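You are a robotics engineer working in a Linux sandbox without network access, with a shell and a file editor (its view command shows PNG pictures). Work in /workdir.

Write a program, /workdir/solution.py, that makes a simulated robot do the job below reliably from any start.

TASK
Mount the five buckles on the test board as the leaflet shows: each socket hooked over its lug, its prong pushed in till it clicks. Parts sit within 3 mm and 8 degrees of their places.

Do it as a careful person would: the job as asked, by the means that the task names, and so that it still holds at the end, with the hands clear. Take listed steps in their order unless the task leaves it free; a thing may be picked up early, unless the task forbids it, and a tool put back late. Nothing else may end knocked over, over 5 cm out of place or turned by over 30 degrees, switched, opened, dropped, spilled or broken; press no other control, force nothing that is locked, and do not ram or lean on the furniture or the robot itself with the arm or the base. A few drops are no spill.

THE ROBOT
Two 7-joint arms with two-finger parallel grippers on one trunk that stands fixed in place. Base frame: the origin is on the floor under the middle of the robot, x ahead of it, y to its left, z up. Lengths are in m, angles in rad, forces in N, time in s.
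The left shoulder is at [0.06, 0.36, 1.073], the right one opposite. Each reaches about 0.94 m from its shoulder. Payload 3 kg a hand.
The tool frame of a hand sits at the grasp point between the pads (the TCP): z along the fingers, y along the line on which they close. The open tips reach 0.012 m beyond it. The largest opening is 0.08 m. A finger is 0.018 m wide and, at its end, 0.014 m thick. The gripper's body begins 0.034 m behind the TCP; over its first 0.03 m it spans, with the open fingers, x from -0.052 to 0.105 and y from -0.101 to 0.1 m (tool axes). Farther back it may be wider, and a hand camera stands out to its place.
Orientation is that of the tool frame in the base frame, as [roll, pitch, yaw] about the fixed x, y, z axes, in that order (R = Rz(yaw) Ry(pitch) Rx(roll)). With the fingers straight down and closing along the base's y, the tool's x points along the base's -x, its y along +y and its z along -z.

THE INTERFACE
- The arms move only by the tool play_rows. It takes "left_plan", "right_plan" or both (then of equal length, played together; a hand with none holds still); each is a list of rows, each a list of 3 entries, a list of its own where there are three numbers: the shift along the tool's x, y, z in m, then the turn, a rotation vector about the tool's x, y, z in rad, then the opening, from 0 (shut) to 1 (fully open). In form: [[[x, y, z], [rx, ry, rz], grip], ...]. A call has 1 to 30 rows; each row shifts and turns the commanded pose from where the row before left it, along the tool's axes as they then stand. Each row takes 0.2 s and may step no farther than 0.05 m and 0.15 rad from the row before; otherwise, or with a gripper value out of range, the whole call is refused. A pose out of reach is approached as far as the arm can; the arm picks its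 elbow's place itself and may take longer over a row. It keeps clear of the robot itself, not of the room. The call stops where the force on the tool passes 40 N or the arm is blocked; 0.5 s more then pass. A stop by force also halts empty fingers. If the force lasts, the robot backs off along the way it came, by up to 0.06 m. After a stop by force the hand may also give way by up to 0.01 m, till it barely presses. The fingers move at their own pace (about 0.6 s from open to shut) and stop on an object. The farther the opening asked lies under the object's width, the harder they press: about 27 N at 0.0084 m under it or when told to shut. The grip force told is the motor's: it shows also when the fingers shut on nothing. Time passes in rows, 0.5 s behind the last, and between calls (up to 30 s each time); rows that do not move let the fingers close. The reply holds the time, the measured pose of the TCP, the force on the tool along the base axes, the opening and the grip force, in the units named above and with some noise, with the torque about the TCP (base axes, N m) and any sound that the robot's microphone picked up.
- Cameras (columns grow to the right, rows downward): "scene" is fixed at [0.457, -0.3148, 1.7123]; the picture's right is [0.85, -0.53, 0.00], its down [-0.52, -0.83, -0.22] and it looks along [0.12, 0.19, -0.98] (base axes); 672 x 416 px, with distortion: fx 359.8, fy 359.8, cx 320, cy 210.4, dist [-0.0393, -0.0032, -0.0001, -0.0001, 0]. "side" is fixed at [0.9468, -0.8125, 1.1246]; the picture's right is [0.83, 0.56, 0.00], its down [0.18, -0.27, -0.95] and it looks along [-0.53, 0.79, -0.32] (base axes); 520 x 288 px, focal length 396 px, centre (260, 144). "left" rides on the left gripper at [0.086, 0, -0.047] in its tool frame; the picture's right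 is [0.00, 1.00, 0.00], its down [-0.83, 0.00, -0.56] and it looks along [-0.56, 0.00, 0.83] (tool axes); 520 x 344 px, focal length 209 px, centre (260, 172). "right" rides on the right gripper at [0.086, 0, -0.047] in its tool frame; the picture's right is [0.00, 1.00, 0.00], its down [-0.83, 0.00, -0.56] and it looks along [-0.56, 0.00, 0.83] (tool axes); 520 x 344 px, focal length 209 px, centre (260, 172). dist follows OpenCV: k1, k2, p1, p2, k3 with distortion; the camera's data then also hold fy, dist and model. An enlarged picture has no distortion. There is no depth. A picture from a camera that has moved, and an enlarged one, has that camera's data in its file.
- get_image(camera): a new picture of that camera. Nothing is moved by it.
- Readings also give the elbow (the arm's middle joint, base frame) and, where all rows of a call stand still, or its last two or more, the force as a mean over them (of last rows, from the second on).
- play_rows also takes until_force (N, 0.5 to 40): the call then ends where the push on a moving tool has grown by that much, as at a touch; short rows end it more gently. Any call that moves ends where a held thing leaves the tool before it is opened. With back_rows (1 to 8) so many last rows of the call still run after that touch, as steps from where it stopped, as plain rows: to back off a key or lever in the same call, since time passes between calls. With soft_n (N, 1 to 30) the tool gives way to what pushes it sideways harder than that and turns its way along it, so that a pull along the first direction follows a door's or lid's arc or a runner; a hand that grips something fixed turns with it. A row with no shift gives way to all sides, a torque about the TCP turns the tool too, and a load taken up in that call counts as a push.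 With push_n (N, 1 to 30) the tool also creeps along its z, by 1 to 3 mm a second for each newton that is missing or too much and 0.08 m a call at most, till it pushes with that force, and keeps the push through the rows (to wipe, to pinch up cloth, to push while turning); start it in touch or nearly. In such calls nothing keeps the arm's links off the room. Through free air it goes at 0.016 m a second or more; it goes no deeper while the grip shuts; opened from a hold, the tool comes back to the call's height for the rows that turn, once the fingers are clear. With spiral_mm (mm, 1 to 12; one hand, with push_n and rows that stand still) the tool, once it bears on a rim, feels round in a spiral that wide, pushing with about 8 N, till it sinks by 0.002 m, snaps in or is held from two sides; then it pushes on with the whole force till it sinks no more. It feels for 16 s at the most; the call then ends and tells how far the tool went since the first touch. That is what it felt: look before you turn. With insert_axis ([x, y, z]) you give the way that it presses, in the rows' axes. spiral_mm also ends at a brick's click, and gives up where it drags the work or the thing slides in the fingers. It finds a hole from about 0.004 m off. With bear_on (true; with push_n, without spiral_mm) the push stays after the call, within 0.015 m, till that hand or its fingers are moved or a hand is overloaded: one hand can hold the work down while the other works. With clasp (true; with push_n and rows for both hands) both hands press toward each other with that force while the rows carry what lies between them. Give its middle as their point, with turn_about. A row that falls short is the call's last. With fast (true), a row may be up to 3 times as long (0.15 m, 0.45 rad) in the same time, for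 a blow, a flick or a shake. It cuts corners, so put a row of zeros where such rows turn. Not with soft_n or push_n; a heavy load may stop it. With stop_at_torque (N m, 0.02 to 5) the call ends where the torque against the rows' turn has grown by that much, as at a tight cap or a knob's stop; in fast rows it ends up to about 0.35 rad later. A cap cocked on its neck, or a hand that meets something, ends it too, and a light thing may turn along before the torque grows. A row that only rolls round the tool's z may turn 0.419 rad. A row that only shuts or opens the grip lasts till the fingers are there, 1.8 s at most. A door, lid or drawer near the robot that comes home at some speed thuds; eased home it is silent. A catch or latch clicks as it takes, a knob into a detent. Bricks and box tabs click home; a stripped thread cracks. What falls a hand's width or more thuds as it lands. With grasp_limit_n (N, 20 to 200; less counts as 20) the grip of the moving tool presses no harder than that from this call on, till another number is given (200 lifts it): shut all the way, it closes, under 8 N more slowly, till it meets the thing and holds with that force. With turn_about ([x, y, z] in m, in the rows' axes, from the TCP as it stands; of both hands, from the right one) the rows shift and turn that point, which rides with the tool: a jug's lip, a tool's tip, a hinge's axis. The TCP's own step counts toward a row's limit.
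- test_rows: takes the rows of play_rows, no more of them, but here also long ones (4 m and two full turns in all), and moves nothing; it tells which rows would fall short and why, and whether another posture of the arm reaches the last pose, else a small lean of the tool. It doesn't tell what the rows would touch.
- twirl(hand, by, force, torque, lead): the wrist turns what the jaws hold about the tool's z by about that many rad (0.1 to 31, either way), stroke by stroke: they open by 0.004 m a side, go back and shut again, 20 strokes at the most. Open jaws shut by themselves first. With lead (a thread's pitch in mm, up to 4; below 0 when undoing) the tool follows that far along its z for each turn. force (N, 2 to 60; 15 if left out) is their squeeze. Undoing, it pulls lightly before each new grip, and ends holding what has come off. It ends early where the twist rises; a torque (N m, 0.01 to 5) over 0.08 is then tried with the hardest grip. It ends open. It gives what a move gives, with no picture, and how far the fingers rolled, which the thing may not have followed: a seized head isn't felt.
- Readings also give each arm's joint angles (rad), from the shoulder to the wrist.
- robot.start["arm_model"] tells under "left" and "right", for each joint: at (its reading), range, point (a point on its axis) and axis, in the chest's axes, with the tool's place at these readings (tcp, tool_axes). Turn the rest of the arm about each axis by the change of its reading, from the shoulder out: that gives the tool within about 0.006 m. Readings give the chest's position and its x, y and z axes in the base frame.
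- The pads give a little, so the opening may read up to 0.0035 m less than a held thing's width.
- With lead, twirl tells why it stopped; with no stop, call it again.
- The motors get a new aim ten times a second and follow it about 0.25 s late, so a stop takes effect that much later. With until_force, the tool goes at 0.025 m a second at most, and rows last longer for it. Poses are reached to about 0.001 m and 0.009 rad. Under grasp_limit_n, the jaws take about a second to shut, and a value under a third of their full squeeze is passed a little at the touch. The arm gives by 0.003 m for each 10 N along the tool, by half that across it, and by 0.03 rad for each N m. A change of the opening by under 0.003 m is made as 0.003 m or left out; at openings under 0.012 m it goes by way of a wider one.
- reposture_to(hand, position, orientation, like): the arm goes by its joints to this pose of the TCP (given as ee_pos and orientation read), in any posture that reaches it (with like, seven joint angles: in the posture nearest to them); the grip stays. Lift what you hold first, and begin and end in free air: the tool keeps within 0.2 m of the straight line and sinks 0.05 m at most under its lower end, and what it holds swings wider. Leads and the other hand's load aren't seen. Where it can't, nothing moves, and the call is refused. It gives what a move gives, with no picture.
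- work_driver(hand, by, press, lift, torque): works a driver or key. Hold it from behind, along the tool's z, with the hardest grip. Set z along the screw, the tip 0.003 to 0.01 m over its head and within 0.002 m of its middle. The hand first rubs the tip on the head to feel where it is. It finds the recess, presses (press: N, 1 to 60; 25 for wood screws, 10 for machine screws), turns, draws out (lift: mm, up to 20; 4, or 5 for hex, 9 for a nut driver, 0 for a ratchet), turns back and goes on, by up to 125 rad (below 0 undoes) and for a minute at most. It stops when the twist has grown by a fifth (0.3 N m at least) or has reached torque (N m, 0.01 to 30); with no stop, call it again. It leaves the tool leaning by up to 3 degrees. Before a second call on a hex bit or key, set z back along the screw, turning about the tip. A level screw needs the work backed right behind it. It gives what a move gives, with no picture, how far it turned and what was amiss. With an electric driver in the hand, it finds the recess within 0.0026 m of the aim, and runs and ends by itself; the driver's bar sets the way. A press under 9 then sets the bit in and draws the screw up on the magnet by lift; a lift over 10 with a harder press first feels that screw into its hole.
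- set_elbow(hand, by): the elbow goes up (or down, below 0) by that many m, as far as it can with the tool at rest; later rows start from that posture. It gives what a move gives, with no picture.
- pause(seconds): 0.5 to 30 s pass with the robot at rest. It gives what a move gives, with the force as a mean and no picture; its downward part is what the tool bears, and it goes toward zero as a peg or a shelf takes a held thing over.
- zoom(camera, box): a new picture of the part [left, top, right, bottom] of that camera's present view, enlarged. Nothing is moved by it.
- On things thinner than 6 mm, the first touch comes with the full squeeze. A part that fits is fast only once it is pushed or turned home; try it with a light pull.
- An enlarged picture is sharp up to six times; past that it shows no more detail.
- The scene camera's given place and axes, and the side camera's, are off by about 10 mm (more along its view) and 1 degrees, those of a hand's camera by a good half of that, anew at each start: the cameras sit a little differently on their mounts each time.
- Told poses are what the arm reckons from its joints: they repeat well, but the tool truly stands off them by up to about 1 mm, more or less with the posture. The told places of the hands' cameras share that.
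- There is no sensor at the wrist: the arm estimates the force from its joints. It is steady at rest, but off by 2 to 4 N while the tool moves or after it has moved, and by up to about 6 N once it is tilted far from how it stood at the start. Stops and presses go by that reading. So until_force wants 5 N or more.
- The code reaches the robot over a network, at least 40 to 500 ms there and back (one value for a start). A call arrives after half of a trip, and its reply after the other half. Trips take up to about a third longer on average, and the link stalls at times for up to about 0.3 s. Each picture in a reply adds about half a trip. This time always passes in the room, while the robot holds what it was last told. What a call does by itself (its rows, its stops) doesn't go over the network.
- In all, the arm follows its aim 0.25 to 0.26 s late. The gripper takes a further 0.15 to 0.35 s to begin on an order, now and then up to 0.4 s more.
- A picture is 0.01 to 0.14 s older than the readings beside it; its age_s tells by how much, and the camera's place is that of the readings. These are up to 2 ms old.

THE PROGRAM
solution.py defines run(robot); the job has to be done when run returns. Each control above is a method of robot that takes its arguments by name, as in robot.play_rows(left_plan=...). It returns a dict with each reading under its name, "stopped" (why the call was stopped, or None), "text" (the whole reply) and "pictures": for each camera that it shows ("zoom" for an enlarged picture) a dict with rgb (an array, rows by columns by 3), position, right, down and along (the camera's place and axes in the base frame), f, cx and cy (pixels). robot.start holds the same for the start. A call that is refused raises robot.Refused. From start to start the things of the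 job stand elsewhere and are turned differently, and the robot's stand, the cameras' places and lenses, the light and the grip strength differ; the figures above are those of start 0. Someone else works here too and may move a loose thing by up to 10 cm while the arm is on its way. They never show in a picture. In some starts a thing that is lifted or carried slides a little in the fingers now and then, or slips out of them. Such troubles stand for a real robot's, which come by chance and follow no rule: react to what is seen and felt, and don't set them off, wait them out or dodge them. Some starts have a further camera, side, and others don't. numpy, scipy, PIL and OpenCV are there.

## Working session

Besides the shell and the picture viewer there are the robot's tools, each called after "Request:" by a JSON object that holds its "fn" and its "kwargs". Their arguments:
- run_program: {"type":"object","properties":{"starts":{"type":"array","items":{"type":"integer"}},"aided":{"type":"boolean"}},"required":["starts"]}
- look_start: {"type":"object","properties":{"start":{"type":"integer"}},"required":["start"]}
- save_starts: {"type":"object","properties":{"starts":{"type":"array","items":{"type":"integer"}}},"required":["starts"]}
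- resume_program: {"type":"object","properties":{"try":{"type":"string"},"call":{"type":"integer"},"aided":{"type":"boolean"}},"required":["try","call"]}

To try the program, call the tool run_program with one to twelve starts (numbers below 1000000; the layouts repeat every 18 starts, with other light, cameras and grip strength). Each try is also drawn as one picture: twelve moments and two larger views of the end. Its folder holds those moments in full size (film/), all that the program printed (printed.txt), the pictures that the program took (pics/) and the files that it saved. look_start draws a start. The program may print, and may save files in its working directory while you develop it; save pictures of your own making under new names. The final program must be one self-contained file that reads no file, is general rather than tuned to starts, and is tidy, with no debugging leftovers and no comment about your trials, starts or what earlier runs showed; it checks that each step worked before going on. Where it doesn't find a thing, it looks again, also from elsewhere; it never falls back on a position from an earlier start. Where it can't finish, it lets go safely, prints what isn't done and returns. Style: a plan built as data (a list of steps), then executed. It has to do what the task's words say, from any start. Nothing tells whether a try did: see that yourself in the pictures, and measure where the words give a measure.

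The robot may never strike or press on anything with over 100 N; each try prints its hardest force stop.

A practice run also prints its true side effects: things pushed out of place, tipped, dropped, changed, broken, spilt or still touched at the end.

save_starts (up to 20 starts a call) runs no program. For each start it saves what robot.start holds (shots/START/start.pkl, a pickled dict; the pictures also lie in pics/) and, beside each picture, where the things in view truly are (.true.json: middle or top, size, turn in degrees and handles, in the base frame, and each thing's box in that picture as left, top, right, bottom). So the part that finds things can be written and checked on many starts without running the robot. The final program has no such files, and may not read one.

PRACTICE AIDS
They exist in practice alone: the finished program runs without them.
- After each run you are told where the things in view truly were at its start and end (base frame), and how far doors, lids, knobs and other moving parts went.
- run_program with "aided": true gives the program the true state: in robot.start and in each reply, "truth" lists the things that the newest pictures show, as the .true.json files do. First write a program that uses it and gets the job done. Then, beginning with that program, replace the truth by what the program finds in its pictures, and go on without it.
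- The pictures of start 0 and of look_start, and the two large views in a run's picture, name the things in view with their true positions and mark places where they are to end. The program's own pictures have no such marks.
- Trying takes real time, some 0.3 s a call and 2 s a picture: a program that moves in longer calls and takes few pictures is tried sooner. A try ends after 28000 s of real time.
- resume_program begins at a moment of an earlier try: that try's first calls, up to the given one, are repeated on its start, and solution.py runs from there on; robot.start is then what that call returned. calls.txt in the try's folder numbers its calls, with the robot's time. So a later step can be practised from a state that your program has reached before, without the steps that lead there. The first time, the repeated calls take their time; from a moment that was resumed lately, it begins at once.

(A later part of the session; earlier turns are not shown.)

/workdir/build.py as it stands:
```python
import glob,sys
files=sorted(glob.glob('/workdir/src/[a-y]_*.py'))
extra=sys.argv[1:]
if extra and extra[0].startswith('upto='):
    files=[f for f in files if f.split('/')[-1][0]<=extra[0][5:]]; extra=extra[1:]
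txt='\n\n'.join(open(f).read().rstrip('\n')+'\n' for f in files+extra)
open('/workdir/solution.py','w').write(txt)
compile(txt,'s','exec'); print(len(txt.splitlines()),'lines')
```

```bash
cd /workdir && cat src/f_bench.py src/g_plan.py
```

```text
# ---------------------------------------------------------------------------
# The bench: where things are, and how the arms get about among them
# ---------------------------------------------------------------------------

STANDING, RECOGNISED, CONFIRMED = 0.72, 0.6, 0.5
OVER_ALL, ROOM_FOR_TWO = 0.30, 0.42
CAUTION = 5 * MM
LEANING_RISE = 11 * MM

# Round the board's middle: how far back and how high a camera goes, with the hand's heading and lean in degrees.
CALIBRATION_LOOKS = [(0.11, 0.24, 0, 0), (0.1, 0.22, 55, -20), (0.06, 0.23, 0, -25), (0.1, 0.22, -55, -20),
                     (0.19, 0.18, 0, 15)]
# Where a camera goes in the board's frame, again with heading and lean.
WIDE_LOOKS = [((x, -0.2, 0.385), 0, -18) for x in (0.22, -0.22)]
SURVEY_LOOKS = [((x, y, 0.385), 0, -18) for x, y in
                ((0, -0.2), (-0.22, -0.2), (-0.28, 0.04), (0, 0), (0.28, 0.02), (0.28, -0.22))]
SECOND_LOOKS = [((x, y, 0.385), 20, -5) for x, y in
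                ((0.35, -0.12), (0.14, -0.12), (0.14, 0.05), (-0.14, 0.05), (-0.14, -0.12))]


class Bench:
    def __init__(self, robot):
        self.robot = robot
        self.arms = [Arm(robot, side) for side in ("left", "right")]
        self.arm = None
        self.board = self.clutter = None
        self.places, self.maps = {}, []
        self.surveyed = False
        self.askew, self.stiff, self.latched = set(), set(), set()
        self.to_inspect = set(PRONGS.values())
        self.mishaps = Counter()

    # What is where

    def is_at(self, part, place, shift, turn):
        """Whether a part is known to lie near a pose on the board."""
        if part not in self.places:
            return False
        distance, angle = apart(self.places[part], self.board @ place)
        return distance < shift and angle < turn

    def hooked(self, colour):
        return self.is_at(SOCKETS[colour], SOCKETS[colour].seat, 3 * MM, 8 * DEG)

    def mounted(self, part):
        return self.hooked(part.colour) and (part.kind == "socket" or part.colour in self.latched)

    def corners(self, part):
        return carried(self.places[part], part.shape.corners)

    def over_board(self, points):
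        return (abs(carried(inverse(self.board), points)[..., :2]) < np.multiply(BOARD_HALF, MM)).all()

    def clearance(self, points, ignored=()):
        """The least level distance from these points to anything that is as high as they are."""
        heights = points[:, 2] - self.board[2, 3]
        if heights.min() < TABLE_Z + 1 * MM:
            return -1.0
        least = self.clutter.clearance(points) - CAUTION
        points = points[heights < (LUG_HEIGHT + 2) * MM]
        if not len(points):
            return least
        boxes = [(pose, part.shape.corners) for part, pose in self.places.items() if part not in ignored]
        for pose, corners in boxes + [(self.board, corners) for corners in (BOARD_PLATE, *LUGS)]:
            low, high = corners.min(0), corners.max(0)
            local = (points - pose[:3, 3]) @ pose[:3, :3]
            local = local[local[:, 2] < high[2] + 1.5 * MM, :2]
            gaps = np.maximum(np.maximum(low[:2] - local, local - high[:2]), 0)
            least = min(least, np.hypot(*gaps.T).min(initial=1.0))
        return least

    def lane(self, part):
        """The pose in which to lay a part before its lug; a socket goes beside anything that lies there."""
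        for shift in sorted(spaced(0.15, 0.01), key=abs) if part.kind == "socket" else ():
            pose = self.board @ shifted(x=shift) @ part.lane
            section = carried(pose, part.section)
            if self.over_board(section) and self.clearance(section, [part]) > 22 * MM:
                return pose
        return self.board @ part.lane

    # Getting about

    def crew(self):
        """The arm nearer to the board, and the other one too if it can work there past the first one's home."""
        near, far = sorted(self.arms, key=lambda arm: np.linalg.norm(arm.shoulder - self.board[:3, 3]))
        return [near, far] if np.linalg.norm((near.home - self.board)[:2, 3]) > ROOM_FOR_TWO else [near]

    def lifted(self, tool, height):
        """A pose of the working hand, raised if need be to this height over the board."""
        return self.arm.within_reach(raised(tool, max(0.0, self.board[2, 3] + height - tool[2, 3])), 2 * MM)

    def park(self):
        if self.arm:
            self.arm.travel([self.lifted(self.arm.pose, OVER_ALL), self.arm.home])
            self.arm = None

    def use(self, arm):
        """Bring this arm to work and the other out of its way."""
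        if arm is not self.arm:
            self.park()
            self.arm = arm
        if not arm.calibrated:
            self.calibrate()
        return arm

    def routes(self, start, goal):
        """Ways from one tool pose to another: low and straight ones, then higher ones, then sloping ones."""
        def in_front(tool, line):
            return rigid(min(0.0, line - carried(inverse(self.board), tool[:3, 3])[1]) * self.board[:3, 1]) @ tool

        lowest = max(start[2, 3], goal[2, 3]) - self.board[2, 3]
        heights = (lowest, 0.08, 0.12, 0.17, 0.23, OVER_ALL)
        for height in sorted(heights, key=lambda height: (height < lowest, abs(height - lowest))):
            first, last = self.lifted(start, height), self.lifted(goal, height)
            for line in (np.inf, 0.0, -0.08):
                yield [first, in_front(first, line), in_front(last, line), last, goal]

    def go(self, goal, load=np.zeros((0, 3))):
        """Take the working hand, with a load at these points of its frame, to a pose in free air."""
        arm = self.arm
        points = np.vstack([hand_points(arm.jaws), load])

        def passable(tool):
            at_an_end = any(np.linalg.norm((tool - end)[:2, 3]) + 0.1 * apart(tool, end)[1] < 20 * MM
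                            for end in (arm.pose, goal))
            return arm.has_room(tool) and (at_an_end or self.clearance(carried(tool, points)) > 4 * MM)

        for stations in self.routes(arm.pose, goal):
            if all(passable(tool) for tool in arm.path(stations)):
                return arm.travel(stations)
        raise Trouble(f"there is no clear way for the {arm.side} hand")

    def look_from(self, eye, heading, lean, over=OVER_ALL):
        """A picture from a place that is given in the board's frame and reached at the height `over`."""
        arm = self.arm
        goal = arm.viewpoint(carried(self.board, eye), yaw_of(self.board) + heading * DEG, lean * DEG)
        arm.travel([self.lifted(arm.pose, over), self.lifted(goal, over), goal])
        arm.unwind()
        arm.settle()
        return arm.look()

    # Finding things

    def first_pictures(self):
        """Pictures that may show the board: those at hand, then new ones from other places."""
        yield from self.robot.start["pictures"].values()
        height, width = np.shape(self.robot.start["pictures"]["scene"]["rgb"])[:2]
        for left, top in itertools.product((1, 0, 2), repeat=2):
            box = [left * width // 4, top * height // 4, (left + 2) * width // 4, (top + 2) * height // 4]
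            yield self.robot.zoom(camera="scene", box=box)["pictures"]["zoom"]
        for arm in self.arms:
            for swing in (0, 35 * DEG, -35 * DEG):
                place = arm.shoulder + [0.42 * np.cos(swing), 0.42 * np.sin(swing), 0.03]
                arm.travel([tool_at(place, swing - 90 * DEG, -10 * DEG)])
                yield self.robot.get_image(camera=arm.side)["pictures"][arm.side]
            arm.travel([arm.home])

    def find_board(self):
        """Clear the view, find the board, and set the nearer arm to work on it."""
        self.arm = None
        for arm in self.arms:
            arm.travel([raised(arm.pose, max(0.0, arm.home[2, 3] - arm.pose[2, 3])), arm.home])
        for picture in self.first_pictures():
            if marks := find_marks(View(picture)):
                self.board = marks[0]
                for arm in self.arms:
                    arm.travel([arm.home])
                self.use(self.crew()[0])
                return
        raise Trouble("the board is nowhere to be seen")

    def calibrate(self):
        """Learn from the board how the working hand's camera sits on its mount; looks far apart give the heading."""
        arm = self.arm
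        easy = wrapped(arm.easy_heading(self.board[:3, 3]) - yaw_of(self.board)) / DEG
        views = []
        for back, height, heading, lean in CALIBRATION_LOOKS:
            heading += easy - np.clip(easy, -70, 70)
            eye = carried(level((0, -0.01, 0), heading * DEG), (0, -back, height))
            views.append(self.look_from(eye, heading, lean, over=0.13 if views else OVER_ALL))
        views += [self.look_from(*look) for look in WIDE_LOOKS]
        board, fix, support = calibrate([self.without(view, PARTS) for view in views]) or (None, None, 0)
        if support < RECOGNISED:
            raise Trouble(f"the {arm.side} camera does not make out the board")
        if any(other.calibrated for other in self.arms):
            arm.frame = self.board @ inverse(board)
        else:
            self.board = board
        arm.fix, arm.calibrated = fix, True

    def check_board(self, view):
        """Follow the board if a picture shows that it has been moved."""
        guesses = [self.board]
        if marks := find_marks(view):
            guesses.append(level([*marks[0][:2, 3], self.board[2, 3]], yaw_of(marks[0])))
        found = max((fit(BOARD, [self.without(view, PARTS)], guess, [5 * MM, 5 * MM, 0], [0, 0, 2 * DEG], 6 * MM)
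                     for guess in guesses), key=lambda option: option.support)
        shifts = carried(found.pose, BOARD_PLATE) - carried(self.board, BOARD_PLATE)
        if found.support > RECOGNISED and np.linalg.norm(shifts, axis=1).max() > 2 * MM:
            self.places = {part: found.pose @ inverse(self.board) @ pose
                           for part, pose in self.places.items() if self.mounted(part)}
            self.board = found.pose

    def without(self, view, parts):
        """A picture with these parts left out, as far as their places are known."""
        view = copy.deepcopy(view)
        for part in set(parts) & set(self.places):
            view.hide(self.corners(part))
        return view

    def recognise(self, view):
        """Look closer at each patch that has the colour of a missing part; gives those that match none."""
        doubtful = []
        for colour, halves in HALVES.items():
            for spot in colour_spots(self.without(view, halves), self.board, colour):
                if shapes := {(part,): part.shape for part in halves if part not in self.places}:
                    if colour in self.latched:
                        shapes[halves] = BUCKLES[colour]
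                    whole = self.arm.look([spot], 0.75 * PRONGS[colour].size[0] + 12 * MM)
                    close = self.without(whole, filter(self.mounted, PARTS))
                    fits = {parts: fit_anyhow(shape, close, spot) for parts, shape in shapes.items()}
                    parts, found = max(fits.items(), key=lambda item: item[1].support)
                    if found.support > RECOGNISED and has_colour(close, parts[0], found.pose):
                        self.places.update(dict.fromkeys(parts, found.pose))
                        if parts != halves:
                            self.latched.discard(colour)
                    else:
                        doubtful.append((colour, whole, spot))
        return doubtful

    def was_free(self, spot):
        """Whether a spot lies on the table, where some survey has shown nothing but the kit."""
        return any(old.clearance(spot[None]) > 0 and old.inside_edge(spot[None]) > 0 for old in self.maps)

    def find_askew(self, part, doubtful):
        """Seek a part that stands on edge or leans on something, where most pictures agree on it."""
        fits = []
        for colour, view, spot in doubtful:
            if colour == part.colour and self.was_free(spot):
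                view = self.without(view, HALVES[colour])
                flat, *on_edge = (fit_anyhow(part.shape, view, spot, rest) for rest in [np.eye(4)] + ON_EDGE)
                fits += [found for found in on_edge if found.support > STANDING and has_colour(view, part, found.pose)]
                if has_colour(view, part, flat.pose):
                    fits.append(flat._replace(pose=raised(flat.pose, LEANING_RISE)))
        if fits:
            middles = np.array([carried(found.pose, part.shape.middle) for found in fits])
            extents = np.array([found.extent for found in fits])
            backing = (np.linalg.norm(middles - middles[:, None], axis=-1) < 8 * MM) @ extents ** 2
            self.places[part] = fits[np.argmax(backing * extents)].pose
            self.askew.add(part)

    def survey(self):
        """Look the table over afresh: the board, the loose parts and whatever is in the way."""
        if not any(arm.calibrated for arm in self.arms):
            self.find_board()
        self.use(self.crew()[0])
        self.places = {part: pose for part, pose in self.places.items() if self.mounted(part)}
        self.arm.jaws = FULL_OPENING
        views, doubtful = [], []
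        for look in SURVEY_LOOKS + SECOND_LOOKS:
            if look in SECOND_LOOKS and len(self.places) == len(PARTS):
                break
            views.append(self.look_from(*look))
            if len(views) == 1:
                self.check_board(views[0])
            doubtful += self.recognise(views[-1])
        for part in PARTS:
            if part not in self.places:
                self.find_askew(part, doubtful)
        kit = [self.corners(part) for part in self.places] + [carried(self.board, BOARD_PLATE)]
        self.clutter = Clutter(self.board, views, kit)
        self.maps.append(self.clutter)
        self.surveyed = True

    def confirm(self, part):
        """Measure a part, or the shut buckle that it is in, from close by; gives whether it lay as thought."""
        before, shut = self.places[part], part.colour in self.latched
        parts, shape = (HALVES[part.colour], BUCKLES[part.colour]) if shut else ((part,), part.shape)
        view = self.arm.look(carried(before, shape.corners), 12 * MM)
        view = self.without(view, set(filter(self.mounted, PARTS)) - set(parts))
        found = fit_lying(shape, view, before, 12 * MM, 15 * DEG)
        distance, angle = apart(before, found.pose)
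        as_thought = distance < 2.5 * MM and angle < 3 * DEG
        if found.support < (CONFIRMED if as_thought else RECOGNISED):
            self.places = {other: pose for other, pose in self.places.items() if other not in parts}
            raise Trouble(f"the {part.name} is not where it was")
        self.places.update(dict.fromkeys(parts, found.pose))
        return as_thought
# ---------------------------------------------------------------------------
# Choosing how to take a part, or how to slide it to where it can be taken
# ---------------------------------------------------------------------------

# `hold` is the tool's pose in the part's frame. With a `goal`, shut fingertips slide the part there.
Approach = namedtuple("Approach", "arm hold jaws goal")

TIP_GAP = 2.5 * MM
LOOK_BACK = 75 * MM
CARRY_HEIGHT = 32 * MM

# Headings and leans of the hand in degrees. Mounting needs the jaws on a part's sides and the camera behind it.
MOUNTING_GRIPS = [(0, lean) for lean in (0, 10, 18)]
ALL_GRIPS = list(itertools.product((0, 90, -90, 180), (0, 10, 18, -12, -25)))
SQUEEZES = [(heading, lean) for lean in (0, 10, -12, 18, -25) for heading in (90, -90)]
PINCH_LEANS = (0, -25, 18)
PRESSES = list(itertools.product(range(-180, 180, 15), (0, 18, -20, -35), (0, -1, 1)))


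def tips_over(place, heading, lean):
    """The tool pose that sets the pads over a place, with their lowest edge at its height."""
    height = FINGER_END * np.cos(lean) + FINGER_HALF_WIDTH * abs(np.sin(lean))
    return level(place, heading) @ tool_at((0, -9 * MM * np.sin(lean), height), 0, lean)


def grip_hold(part, heading, lean):
    """The hold that sets the pads low on a part's sides or, if the heading is crosswise, on its ends."""
    spot = part.waist if abs(np.cos(heading)) > 0.5 else part.shape.middle[1]
    return tips_over((0, spot, TIP_GAP), heading, lean)


def press_hold(part, heading, lean, side):
    """The hold that sets the lowest edge of the shut fingertips on a part's back, in its middle or to one side."""
    edge = shifted(np.sign(lean) * FINGER_HALF_WIDTH, 0, FINGER_END)
    spot = side * (part.size[0] / 2 - 8 * MM), part.back, part.size[2]
    return tool_at(spot, heading, lean) @ inverse(edge)


def span(part, hold):
    """How wide a part is between the jaws."""
    return abs(hold[:3, 1]) @ part.size


def way_in(tool):
    """The pose from which a hand looks at its work, the pose just over it, and the pose at it."""
    return tool @ shifted(z=-LOOK_BACK), raised(tool, 18 * MM), tool


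def room_for(bench, tools, jaws, ignored):
    return min(bench.clearance(carried(tool, hand_points(jaws)), ignored) for tool in tools)


def choose_grip(bench, part, pose, mounting, spare=0.0):
    """The best way to take a part from this pose to its seat, or else to its lane; or None."""
    needed = 1.5 * MM * (1 + bench.mishaps[part] % 3) + spare
    goal = bench.board @ part.seat if mounting else bench.lane(part)
    grips, options = MOUNTING_GRIPS if mounting else ALL_GRIPS, []
    for (rank, arm), (heading, lean) in itertools.product(enumerate(bench.crew()), grips):
        hold = grip_hold(part, heading * DEG, lean * DEG)
        taking, leaving = way_in(pose @ hold), way_in(goal @ hold)
        if (all(arm.can_reach(tool, 3 * MM + spare) for tool in taking)
                and all(arm.can_reach(tool, 10 * MM) for tool in leaving)):
            strain = max(0.0, 1 - min(arm.slack(tool) for tool in taking + leaving) / (30 * MM))
            swing = abs(arm.twist(taking[0]) - arm.twist(arm.pose)) / np.pi
            cost = abs(lean) / 18 + 5 * bool(heading) + 4 * strain + 4 * rank + swing
            options.append((cost, arm, hold, taking if mounting else taking + leaving))
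    for _, arm, hold, tools in sorted(options, key=lambda option: option[0]):
        for play in (9 * MM, 5 * MM):
            if all(room_for(bench, [tool], span(part, hold) + play, [part]) > needed for tool in tools):
                return Approach(arm, hold, span(part, hold) + play, None)
    return None


def choose_squeeze(bench, colour, pose):
    """A way for the working hand to take a buckle in this pose by its two ends; or None."""
    arm, shape = bench.arm, BUCKLES[colour]
    jaws = min(np.ptp(shape.corners[:, 1]) + 12 * MM, FULL_OPENING)
    for heading, lean in SQUEEZES:
        hold = tips_over((0, shape.middle[1], TIP_GAP), heading * DEG, lean * DEG)
        tools = [pose @ hold, raised(pose @ hold, CARRY_HEIGHT)]
        if (all(arm.can_reach(tool, 10 * MM) for tool in tools)
                and room_for(bench, tools, jaws, HALVES[colour]) > 2 * MM):
            return Approach(arm, hold, jaws, None)
    return None


def slides_freely(bench, part, poses):
    """Whether a part can slide through these poses without meeting anything or leaving its ground."""
    at_end = carried(poses[-1], part.shape.corners)
    if poses[0][2, 3] > bench.board[2, 3] + TABLE_Z / 2:
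        supported = bench.over_board(at_end)
    else:
        supported = bench.clutter.inside_edge(at_end) > 8 * MM
    at_first = bench.clearance(carried(poses[0], part.section), [part])
    return supported and all(
        bench.clearance(carried(pose, part.section), [part]) > min(4 * MM, at_first + 0.5 * MM * (count - 1))
        for count, pose in enumerate(poses) if count)


def choose_slide(bench, part, pose):
    """The shortest straight slide after which a part can be taken; or None."""
    presses = []
    for (rank, arm), (heading, lean, side) in itertools.product(enumerate(bench.crew()), PRESSES):
        hold = press_hold(part, heading * DEG, lean * DEG, side)
        tools = way_in(pose @ hold)
        if all(arm.can_reach(tool, 5 * MM) for tool in tools):
            room = room_for(bench, tools, 0.0, [part])
            if room > 2 * MM:
                cost = abs(lean) / 30 + abs(heading) / 180 + 3 * abs(side) + 4 * rank
                presses.append((cost - 2 * min(room, arm.slack(tools[-1]), 20 * MM) / (20 * MM), arm, hold))
    presses.sort(key=lambda press: press[0])
    for distance, bearing in itertools.product((12, 24, 36, 50, 70, 95, 125, 160, 200), range(0, 360, 15)):
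        goal = rigid(distance * MM * np.array([np.cos(bearing * DEG), np.sin(bearing * DEG), 0])) @ pose
        poses = [pose] + between(pose, goal, 6 * MM, 1)
        if not (presses and slides_freely(bench, part, poses) and choose_grip(bench, part, goal, False, 5 * MM)):
            continue
        for _, arm, hold in presses:
            tools = [stage @ hold for stage in poses[::-2]] + [way_in(goal @ hold)[0]]
            if all(arm.can_reach(tool, 5 * MM) for tool in tools) and room_for(bench, tools, 0.0, [part]) > 2 * MM:
                return Approach(arm, hold, 0.0, goal)
    return None


def stands_on_edge(pose):
    return upright_axis(pose) != 2


def choose_pinch(bench, part, pose, lean):
    """The best way to take hold of a part, off its middle and off square if need be; or None."""
    points, body = carried(pose, part.shape.points), carried(pose, (0, part.back, part.shape.middle[2]))
    ground = bench.board[2, 3] + (0 if bench.over_board(body) else TABLE_Z)
    top = points[:, 2].max()
    heights = np.arange(max(ground + TIP_GAP, top - 36 * MM), top - 5 * MM, 3 * MM)
    options = []
    for heading, aside in itertools.product(np.arange(0, 360, 15) * DEG, spaced(part.size[0] / 2, 3 * MM)):
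        frame = level(body, heading) @ shifted(y=aside)
        along, across, _ = carried(inverse(frame), points).T
        along = along[abs(across) < FINGER_HALF_WIDTH + 3 * MM]
        squareness = abs(frame[:3, 0] @ pose[:3, :2]).max()
        if len(along) and np.ptp(along) < FULL_OPENING - 12 * MM and squareness > (0.95 if stands_on_edge(pose) else 0):
            place = carried(frame, ((along.min() + along.max()) / 2, 0, 0))[:2]
            options += [(abs(aside) / (6 * MM) + 10 * (1 - squareness) + count + 4 * rank, arm,
                         tips_over((*place, height), heading, lean), round(np.ptp(along) + 12 * MM, 3))
                        for count, height in enumerate(heights) for rank, arm in enumerate(bench.crew())]
    loose = [other for other in bench.places if not bench.mounted(other)]
    needed = 1.5 * MM * (1 + bench.mishaps[part] % 3)
    for _, arm, tool, jaws in sorted(options, key=lambda option: option[0]):
        tools = [tool, raised(tool, CARRY_HEIGHT)]
        if (all(arm.can_reach(stage, 3 * MM) for stage in tools) and room_for(bench, tools, jaws, [part]) > needed
                and all(room_for(bench, [tool], shut * MM, loose) > needed for shut in range(0, int(jaws / MM), 20))):
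            return Approach(arm, inverse(pose) @ tool, jaws, None)
    return None


def choose_release(bench, part, held, lean):
    """The tool pose, leaning this far, at which to let a pinched part go in its lane; or None."""
    arm, spot = bench.arm, carried(bench.lane(part), part.shape.middle * [1, 1, 0])
    tools = []
    for heading in np.arange(0, 360, 15) * DEG:
        tool = tool_at(spot + [0, 0, FINGER_END + 2 * TIP_GAP], heading, lean)
        tools.append(shifted(*(spot - carried(tool @ held, part.shape.middle))[:2]) @ tool)
    for tool in sorted(tools, key=lambda tool: apart(tool @ held, bench.board)[1]):
        stages = [tool, raised(tool, CARRY_HEIGHT)]
        if (all(arm.can_reach(stage, 10 * MM) for stage in stages)
                and room_for(bench, stages, round(min(arm.opening + 14 * MM, FULL_OPENING), 3), [part]) > 2 * MM):
            return tool
    return None
```

```bash
cd /workdir && cat src/h_steps.py; cat x/mishaps.py
```

```text
# ---------------------------------------------------------------------------
# The steps
# ---------------------------------------------------------------------------

TOUCH, JAM, HARDEST_PUSH = 6, 11, 31
OFF_LINE, NEARLY_HOME, OVERRUN = 3 * MM, 4 * MM, 4.5 * MM
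LUG_TRIALS = MM * np.array([(0, 0), (0, 1.7), (0, -1.7), (1.7, 0), (-1.7, 0), (0, 3.2), (0, -3.2)])


def draw_back(bench, part, pose):
    """Lift the hand off a part that should now lie in a pose, and see how it lies."""
    arm = bench.arm
    bench.places[part] = pose
    look = way_in(arm.pose)[0]
    arm.move(raised(arm.pose, 22 * MM), 6 * MM)
    arm.travel([look])
    bench.confirm(part)


def slide(bench, part, approach):
    """Press lightly on a part with the shut fingertips and slide it to its goal."""
    arm, pose = approach.arm, bench.places[part]
    _, over, tool = way_in(pose @ approach.hold)
    arm.travel([over])
    arm.lower(raised(tool, 5 * MM), 4 * MM, JAM)
    if arm.stopped or abs(arm.lower(raised(tool, -5 * MM), 1 * MM, TOUCH) - 5 * MM) > 4 * MM:
        raise Trouble(f"the fingertips did not find the {part.name}")
    start = arm.pose
    pressed = raised(start, -2 * MM)
    arm.follow([pressed] + between(pressed, approach.goal @ inverse(pose) @ pressed, 4 * MM, 1), until_force=2 * JAM)
    draw_back(bench, part, shifted(*(arm.pose - start)[:2, 3]) @ pose)


def grip(bench, part, mounting):
    """Shut the jaws on a part, after sliding it clear if need be; gives its pose in the tool's frame."""
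    for _ in range(8):
        pose = bench.places[part]
        approach = choose_grip(bench, part, pose, mounting)
        if not approach and not mounting:
            approach = choose_slide(bench, part, pose)
        if not approach:
            raise Trouble(f"the {part.name} cannot be got at")
        arm = bench.use(approach.arm)
        arm.jaws = approach.jaws
        bench.go(way_in(pose @ approach.hold)[0])
        if room_for(bench, [arm.pose], arm.jaws, [part]) > 25 * MM:
            arm.unwind()
        arm.settle()
        if not bench.confirm(part):
            continue
        if approach.goal is not None:
            slide(bench, part, approach)
            continue
        _, over, tool = way_in(bench.places[part] @ approach.hold)
        arm.travel([over])
        if arm.lower(tool, 3 * MM, TOUCH + 2) > 2.5 * MM:
            raise Trouble(f"something is in the way of the fingers at the {part.name}")
        arm.set_jaws(0.0)
        shortfall = span(part, approach.hold) - arm.opening
        if not -1.5 * MM < shortfall < 9 * MM:
            raise Trouble(f"the jaws missed the {part.name}")
        # Taken by its ends, a prong is shoved forward till a pad meets its middle tine.
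        return inverse(arm.pose) @ bench.places[part] @ shifted(y=abs(approach.hold[1, 1]) * shortfall / 2)
    raise Trouble(f"the {part.name} does not stay where it can be taken")


def carry(bench, part, held, pose):
    """Lift a gripped part and bring it over a pose on the board."""
    arm = bench.arm
    bench.places.pop(part, None)
    goal = raised(pose @ inverse(held), CARRY_HEIGHT)
    arm.move(raised(arm.pose, goal[2, 3] - arm.pose[2, 3]), 10 * MM)
    if arm.stopped:
        raise Trouble(f"the {part.name} did not come up")
    bench.go(goal, carried(held, part.shape.corners))


def in_hand(bench, part, held):
    """Where a part sits in the jaws now, given where it sat before."""
    arm = bench.arm
    arm.settle()
    if arm.opening < part.size[0] / 2:
        raise Trouble(f"the {part.name} has slipped out of the jaws")
    view = arm.look(carried(arm.pose @ held, part.shape.corners), 8 * MM)
    found = fit_held(part.shape, view, arm.pose, held)
    return inverse(arm.pose) @ found.pose if found.support > CONFIRMED else held


def can_level(bench, held, pose):
    """Whether the hand can set a part down level in a pose, given how it holds it."""
    tool = pose @ inverse(held)
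    return bench.arm.can_reach(tool) and bench.clearance(carried(tool, HAND_BODY)) > -CAUTION


def release(bench, part, pose):
    bench.arm.set_jaws(bench.arm.opening + 9 * MM)
    draw_back(bench, part, pose)


def set_down(bench, part, held):
    """Carry a gripped part to its lane and lay it down there."""
    arm, lane = bench.arm, bench.lane(part)
    carry(bench, part, held, lane)
    seen = in_hand(bench, part, held)
    tool = lane @ inverse(seen if can_level(bench, seen, lane) else held)
    arm.travel([raised(tool, CARRY_HEIGHT)])
    arm.lower(raised(tool, 6 * MM), 3 * MM, TOUCH)
    if not arm.stopped:
        arm.lower(raised(tool, -2 * MM), 1 * MM, TOUCH)
    release(bench, part, lane)


def fetch(bench, part):
    """Pinch a part that lies askew or wedged as best one can, and let it fall flat in its lane."""
    bench.askew.discard(part)
    bench.surveyed = False
    pose = bench.places[part]
    approach = next(filter(None, (choose_pinch(bench, part, pose, lean * DEG) for lean in PINCH_LEANS)), None)
    if not approach:
        raise Trouble(f"the {part.name} cannot be got at")
    arm = bench.use(approach.arm)
    arm.jaws = approach.jaws
    bench.go(raised(pose @ approach.hold, CARRY_HEIGHT))
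    arm.settle()
    arm.lower(pose @ approach.hold, 3 * MM, TOUCH + 2)
    arm.set_jaws(0.0)
    if arm.opening < 5 * MM:
        raise Trouble(f"the jaws missed the {part.name}")
    held = inverse(arm.pose) @ pose
    tool = choose_release(bench, part, held, -45 * DEG if stands_on_edge(pose) else 0.0)
    if tool is None:
        raise Trouble(f"there is no room for the {part.name} in its lane")
    carry(bench, part, held, tool @ held)
    arm.settle()
    arm.lower(tool, 2 * MM, TOUCH)
    arm.set_jaws(arm.opening + 14 * MM)
    arm.move(raised(arm.pose, CARRY_HEIGHT), 6 * MM)


def lay(bench, part):
    """Take a part whichever way it can be taken and lay it square in its lane."""
    set_down(bench, part, grip(bench, part, mounting=False))


def hook(bench, socket):
    """Lower a socket's slot over its lug, feeling round for it if need be."""
    seat = bench.board @ socket.seat
    held = seen = grip(bench, socket, mounting=True)
    arm = bench.arm
    carry(bench, socket, held, seat)
    for trial in LUG_TRIALS:
        seen = in_hand(bench, socket, seen)
        if not can_level(bench, seen, seat):
            break
        tool = seat @ shifted(*trial) @ inverse(seen)
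        arm.move(raised(tool, CARRY_HEIGHT), 4 * MM)
        arm.move(raised(tool, (LUG_HEIGHT + 4) * MM), 3 * MM)
        arm.settle()
        down = raised(tool, -1 * MM)
        left = arm.lower(down, 1 * MM, TOUCH + 2)
        if 3.5 * MM < left < (LUG_HEIGHT - 1) * MM:
            left = arm.lower(raised(arm.pose, -left), 1 * MM, JAM)
        if left < 4 * MM:
            release(bench, socket, seat)
            return
        arm.move(raised(arm.pose, CARRY_HEIGHT - left), 4 * MM)
    set_down(bench, socket, held)


class Stroke:
    """The way of a gripped prong into its socket, just clear of the board.

    At the `gate` its tines are just short of the mouth; at `home` it has drawn the socket straight.
    """

    def __init__(self, bench, prong, held):
        self.arm, self.held = bench.arm, held
        socket, yaw = bench.places[SOCKETS[prong.colour]], yaw_of(bench.board)
        to_lug = shifted(y=LUG_Y * MM - prong.seat[1, 3])
        self.gate = level(socket[:3, 3], yaw) @ shifted(y=-prong.tine_length - 5 * MM)
        self.home = level((socket @ to_lug)[:3, 3], yaw) @ inverse(to_lug)
        self.ahead = self.home[:3, 1]

    def past(self, pose):
        return (self.arm.pose @ self.held - pose)[:3, 3] @ self.ahead

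    def is_in_line(self):
        return abs((self.arm.pose @ self.held - self.home)[:3, 3] @ self.home[:3, 0]) < OFF_LINE

    def is_in(self):
        return self.is_in_line() and self.past(self.home) > -NEARLY_HOME

    def bring(self, pose):
        self.arm.move(raised(pose, 0.5 * MM) @ inverse(self.held), 2.5 * MM, until_force=JAM)

    def pull(self, distance, step, force):
        self.arm.move(rigid(-distance * self.ahead) @ self.arm.pose, step, until_force=force)

    def draw_out(self):
        self.pull(max(self.past(self.gate), 0.0), 2.5 * MM, JAM)

    def holds_a_pull(self):
        self.pull(8 * MM, 1 * MM, TOUCH)
        return bool(self.arm.stopped)

    def enter(self):
        """Go in as far as a light push will take the prong; gives whether it is in with all its tines."""
        if not self.is_in_line():
            self.draw_out()
        if self.past(self.gate) < 3 * MM:
            self.bring(self.gate)
        before = -np.inf
        while before + 2 * MM < self.past(self.home) < -NEARLY_HOME:
            before = self.past(self.home)
            self.bring(self.home)
        return self.is_in()

    def press(self):
        """Push harder, a little at a time, till the latch is heard or the board gives way; gives whether it took."""
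        arm, ahead = self.arm, self.ahead
        at_rest = arm.force - (arm.force @ ahead) * ahead
        for _ in range(12):
            if arm.clicked() or -arm.force @ ahead > HARDEST_PUSH or self.past(self.home) > OVERRUN:
                break
            aside = arm.force - (arm.force @ ahead) * ahead - at_rest
            arm.follow([rigid(1.5 * MM * ahead + 0.1 * MM * aside) @ arm.pose])
        for _ in range(4):
            if -arm.force @ ahead < 3:
                break
            arm.move(rigid(0.25 * MM * (arm.force - at_rest)) @ arm.pose, 3 * MM)
        return arm.clicked() or self.holds_a_pull()


def lift_off(arm):
    arm.set_jaws(arm.opening + 9 * MM)
    arm.move(raised(arm.pose, 22 * MM), 6 * MM)


def squeeze(bench, pose, approach):
    """Shut a buckle end to end between the jaws, which spares the board the push; gives whether it clicked."""
    arm, tool = approach.arm, pose @ approach.hold
    lift_off(arm)
    arm.jaws = approach.jaws
    bench.go(raised(tool, CARRY_HEIGHT))
    arm.settle()
    if arm.lower(tool, 3 * MM, TOUCH + 2) < 2.5 * MM:
        arm.set_jaws(0.0)
        arm.settle()
    return arm.clicked()


def push(bench, prong):
    """Bring a prong into its socket and press till it clicks; one that has proved too stiff for that is squeezed."""
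    stroke = Stroke(bench, prong, grip(bench, prong, mounting=True))
    bench.arm.heard = ""
    if not (stroke.is_in() and stroke.holds_a_pull()):
        if not stroke.enter():
            stroke.draw_out()
            raise Trouble(f"the {prong.name} catches on its socket")
        if prong in bench.stiff and (approach := choose_squeeze(bench, prong.colour, stroke.home)):
            bench.stiff.discard(prong)
            if not squeeze(bench, stroke.home, approach):
                raise Trouble(f"the {prong.name} did not click in the squeeze")
        elif not stroke.press():
            bench.stiff.add(prong)
            stroke.draw_out()
            raise Trouble(f"the {prong.name} did not click")
    lift_off(bench.arm)
    bench.places[prong] = stroke.home
    bench.latched.add(prong.colour)
    inspect(bench, prong)


def inspect(bench, part):
    """See that a socket, or a shut buckle, is on its lug."""
    bench.go(way_in(bench.board @ part.seat @ tool_at((0, 5 * MM, 20 * MM), 0, 10 * DEG))[0])
    bench.confirm(part)
    if not bench.hooked(part.colour):
        raise Trouble(f"the {part.name} is off its place")


def sign_off(bench, part):
    inspect(bench, part)
    bench.to_inspect.discard(part)


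def let_go(bench):
    """Set down whatever the working hand still holds, and lift the hand clear."""
    arm = bench.arm
    if not arm or not arm.calibrated:
        return
    arm.settle()
    if arm.jaws == 0 and arm.opening > 5 * MM:
        arm.lower(raised(arm.pose, bench.board[2, 3] + TABLE_Z + FINGER_END - arm.pose[2, 3]), 2 * MM, TOUCH)
        arm.set_jaws(arm.opening + 9 * MM)
    arm.move(bench.lifted(arm.pose, 0.08), 8 * MM)


# ---------------------------------------------------------------------------
# The plan
# ---------------------------------------------------------------------------

Step = namedtuple("Step", "task part action done")

LEAFLET_ORDER = ("green", "yellow", "red", "black", "blue")
ROUNDS, TRIES = 2, 10


def lies_flat(bench, part):
    return bench.mounted(part) or part not in bench.askew or is_lined_up(bench, part)


def is_handy(bench, socket):
    """Whether a socket can go straight to its lug, or is there already."""
    if bench.mounted(socket):
        return True
    found = bench.surveyed and socket in bench.places
    return found and choose_grip(bench, socket, bench.places[socket], mounting=True) is not None


def is_lined_up(bench, prong):
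    """Whether a prong lies in line with its socket, before it or in it."""
    stages = [prong.lane] + between(prong.lane, prong.seat, 3 * MM, 1)
    return any(bench.is_at(prong, stage, 8 * MM, 12 * DEG) for stage in stages)


def has_passed(bench, part):
    return part not in bench.to_inspect


PLAN = [
    *(step for colour in LEAFLET_ORDER for step in (
        Step("get it to lie flat", SOCKETS[colour], fetch, lies_flat),
        Step("lay it where the jaws have room", SOCKETS[colour], lay, is_handy),
        Step("hook it over its lug", SOCKETS[colour], hook, Bench.mounted))),
    *(step for colour in LEAFLET_ORDER for step in (
        Step("get it to lie flat", PRONGS[colour], fetch, lies_flat),
        Step("lay it before its socket", PRONGS[colour], lay, is_lined_up),
        Step("see that it is still on its lug", SOCKETS[colour], sign_off, has_passed),
        Step("push it in till it clicks", PRONGS[colour], push, Bench.mounted))),
    *(Step("see that its buckle still holds", PRONGS[colour], sign_off, has_passed) for colour in STRAP)]


def next_step(bench, tries):
    """The first step that is still to do, leaving out a buckle for which a step has run out of tries."""
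    given_up = set()
    for step in PLAN:
        if step.part.colour not in given_up and not step.done(bench, step.part):
            if tries[step] < TRIES:
                return step
            given_up.add(step.part.colour)
    return None


def perform(bench, step):
    """Do a step, unless a fresh look at the table shows that another is due."""
    if bench.surveyed and step.part in bench.places:
        step.action(bench, step.part)
    else:
        bench.survey()
        if step.part not in bench.places:
            raise Trouble("it is nowhere to be seen")


def attempt(bench, label, action, *arguments):
    """Run an action and tell whether it got through."""
    try:
        action(bench, *arguments)
        return True
    except (Trouble, bench.robot.Refused, ValueError, cv2.error) as trouble:
        print(f"{label}: {trouble}")
        return False


def recover(bench, part):
    """After a mishap, let go and trust nothing; a part that keeps giving trouble may be lying askew."""
    bench.mishaps[part] += 1
    if bench.mishaps[part] % 2 == 0:
        bench.askew.add(part)
    if part.kind == "prong":
        bench.to_inspect.add(SOCKETS[part.colour])
    bench.surveyed = False
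    attempt(bench, "letting go", let_go)


def run(robot):
    bench = Bench(robot)
    for _ in range(ROUNDS):
        tries = Counter()
        while step := next_step(bench, tries):
            tries[step] += 1
            if not attempt(bench, f"{step.part.name}, {step.task}", perform, step):
                recover(bench, step.part)
    attempt(bench, "withdrawing", Bench.park)
    for colour in LEAFLET_ORDER:
        if left := [step for step in PLAN if step.part.colour == colour and not step.done(bench, step.part)]:
            print(f"Not done: the {colour} buckle, from this step on: {left[0].part.name}, {left[0].task}.")
_ph=Stroke.press; _n=[0]
def _press(s):
    arm,ahead=s.arm,s.ahead
    _n[0]+=1
    if _n[0]==1: L('FORCED no press'); return s.holds_a_pull()
    if _n[0] in (3,4):
        L('FORCED shove'); start=arm.pose
        for _ in range(25):
            if (arm.pose-start)[:3,3]@ahead>(7 if _n[0]==3 else 4.5)*MM or -arm.force@ahead>34: break
            arm.follow([rigid(1.5*MM*ahead)@arm.pose]); L('  shove',((arm.pose-start)[:3,3]@ahead*1e3).round(1),(arm.force@ahead).round(1))
    return _ph(s)
Stroke.press=_press
def _fake(r,b):
    if not _D.get('faked'):
        _D['faked']=1; b.places[SOCKETS['blue']]=b.board@SOCKETS['blue'].seat; L('FORCED blue socket believed hooked')
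wrap(Bench,'survey',_fake)
```

```bash
cd /workdir && python3 build.py x/debug.py x/mishaps.py
```

```text
1899 lines
```

Request:
{"fn": "run_program", "kwargs": {"starts": [1025]}}

```text
start 1025: the program ran to its end; ended at 2533 s after 1698 calls; force stops 1, the hardest at 46 N; side effects: none; picture: runs/056_start1025/film.png
truly, at the start (base frame, m): buckle socket middle [0.276, 0.139, 0.726], turned 23.0 degrees; buckle socket middle [0.369, 0.166, 0.726], turned 8.0 degrees; buckle socket middle [0.294, 0.347, 0.726], turned -6.0 degrees; buckle socket middle [0.474, 0.14, 0.726], turned 20.0 degrees; buckle socket middle [0.303, 0.282, 0.727], turned -1.0 degrees; buckle prong middle [0.722, 0.171, 0.726], turned -1.0 degrees; buckle prong middle [0.577, 0.142, 0.726], turned 14.0 degrees; buckle prong middle [0.773, 0.159, 0.726], turned -3.0 degrees; buckle prong middle [0.784, 0.372, 0.726], turned -15.0 degrees; buckle prong middle [0.757, 0.258, 0.727], turned -17.0 degrees; light switch rocker middle [0.4, 0.684, 1.193], turned to 7.0 degrees (shut -7.0, open 7.0); leaflet middle [0.561, 0.563, 0.853], turned 3.0 degrees; bearing block middle [0.855, 0.15, 0.743], turned 6.0 degrees; test board middle [0.515, 0.305, 0.736], turned 0.0 degrees; bearing block middle [0.855, 0.215, 0.743], turned 14.0 degrees; bearing block middle [0.915, 0.15, 0.743], turned -9.0 degrees
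truly, at the end (base frame, m): buckle socket middle [0.387, 0.354, 0.742], turned 1.0 degrees; buckle socket middle [0.44, 0.352, 0.742], turned 0.0 degrees; buckle socket middle [0.498, 0.351, 0.742], turned 0.0 degrees; buckle socket middle [0.562, 0.278, 0.747], turned -149.0 degrees; buckle socket middle [0.633, 0.345, 0.743], turned 1.0 degrees; buckle prong middle [0.388, 0.335, 0.742], turned 1.0 degrees; buckle prong middle [0.44, 0.334, 0.742], turned 0.0 degrees; buckle prong middle [0.498, 0.332, 0.742], turned 0.0 degrees; buckle prong middle [0.602, 0.281, 0.742], turned 47.0 degrees; buckle prong middle [0.633, 0.326, 0.743], turned 1.0 degrees; light switch rocker middle [0.4, 0.684, 1.193], turned to 7.0 degrees (shut -7.0, open 7.0); leaflet middle [0.561, 0.563, 0.853], turned 3.0 degrees; test board middle [0.516, 0.31, 0.736], turned 0.0 degrees
truly, parts that move: light switch rocker turns from -7 (shut) to 7 (open) degrees: 7 at the start, 7 to 7 on the way, 7 at the end; door lever turns from 0 (shut) to 40 (open) degrees: -0 at the start, -0 to -0 on the way, -0 at the end
```

```bash
cd /workdir && cat runs/056_start1025/printed.txt | head -80; ls runs/056_start1025 | head -30; grep -n "FORCED" runs/056_start1025/log.txt
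```

```text
calls.txt
film
film.png
fit002.pkl
fit005.pkl
fit008.pkl
fit011.pkl
fit013.pkl
fit014.pkl
fit015.pkl
fit016.pkl
fit018.pkl
fit020.pkl
fit023.pkl
fit026.pkl
fit028.pkl
fit030.pkl
fit031.pkl
fit033.pkl
fit037.pkl
fit039.pkl
fit042.pkl
fit060.pkl
fit068.pkl
fit070.pkl
fit085.pkl
fit086.pkl
fit088.pkl
fit090.pkl
fit098.pkl
41:  70.6 #54 FORCED blue socket believed hooked
243: 398.4 #268 FORCED no press
352: 582.1 #384 FORCED shove
422: 683.1 #456 FORCED shove
```

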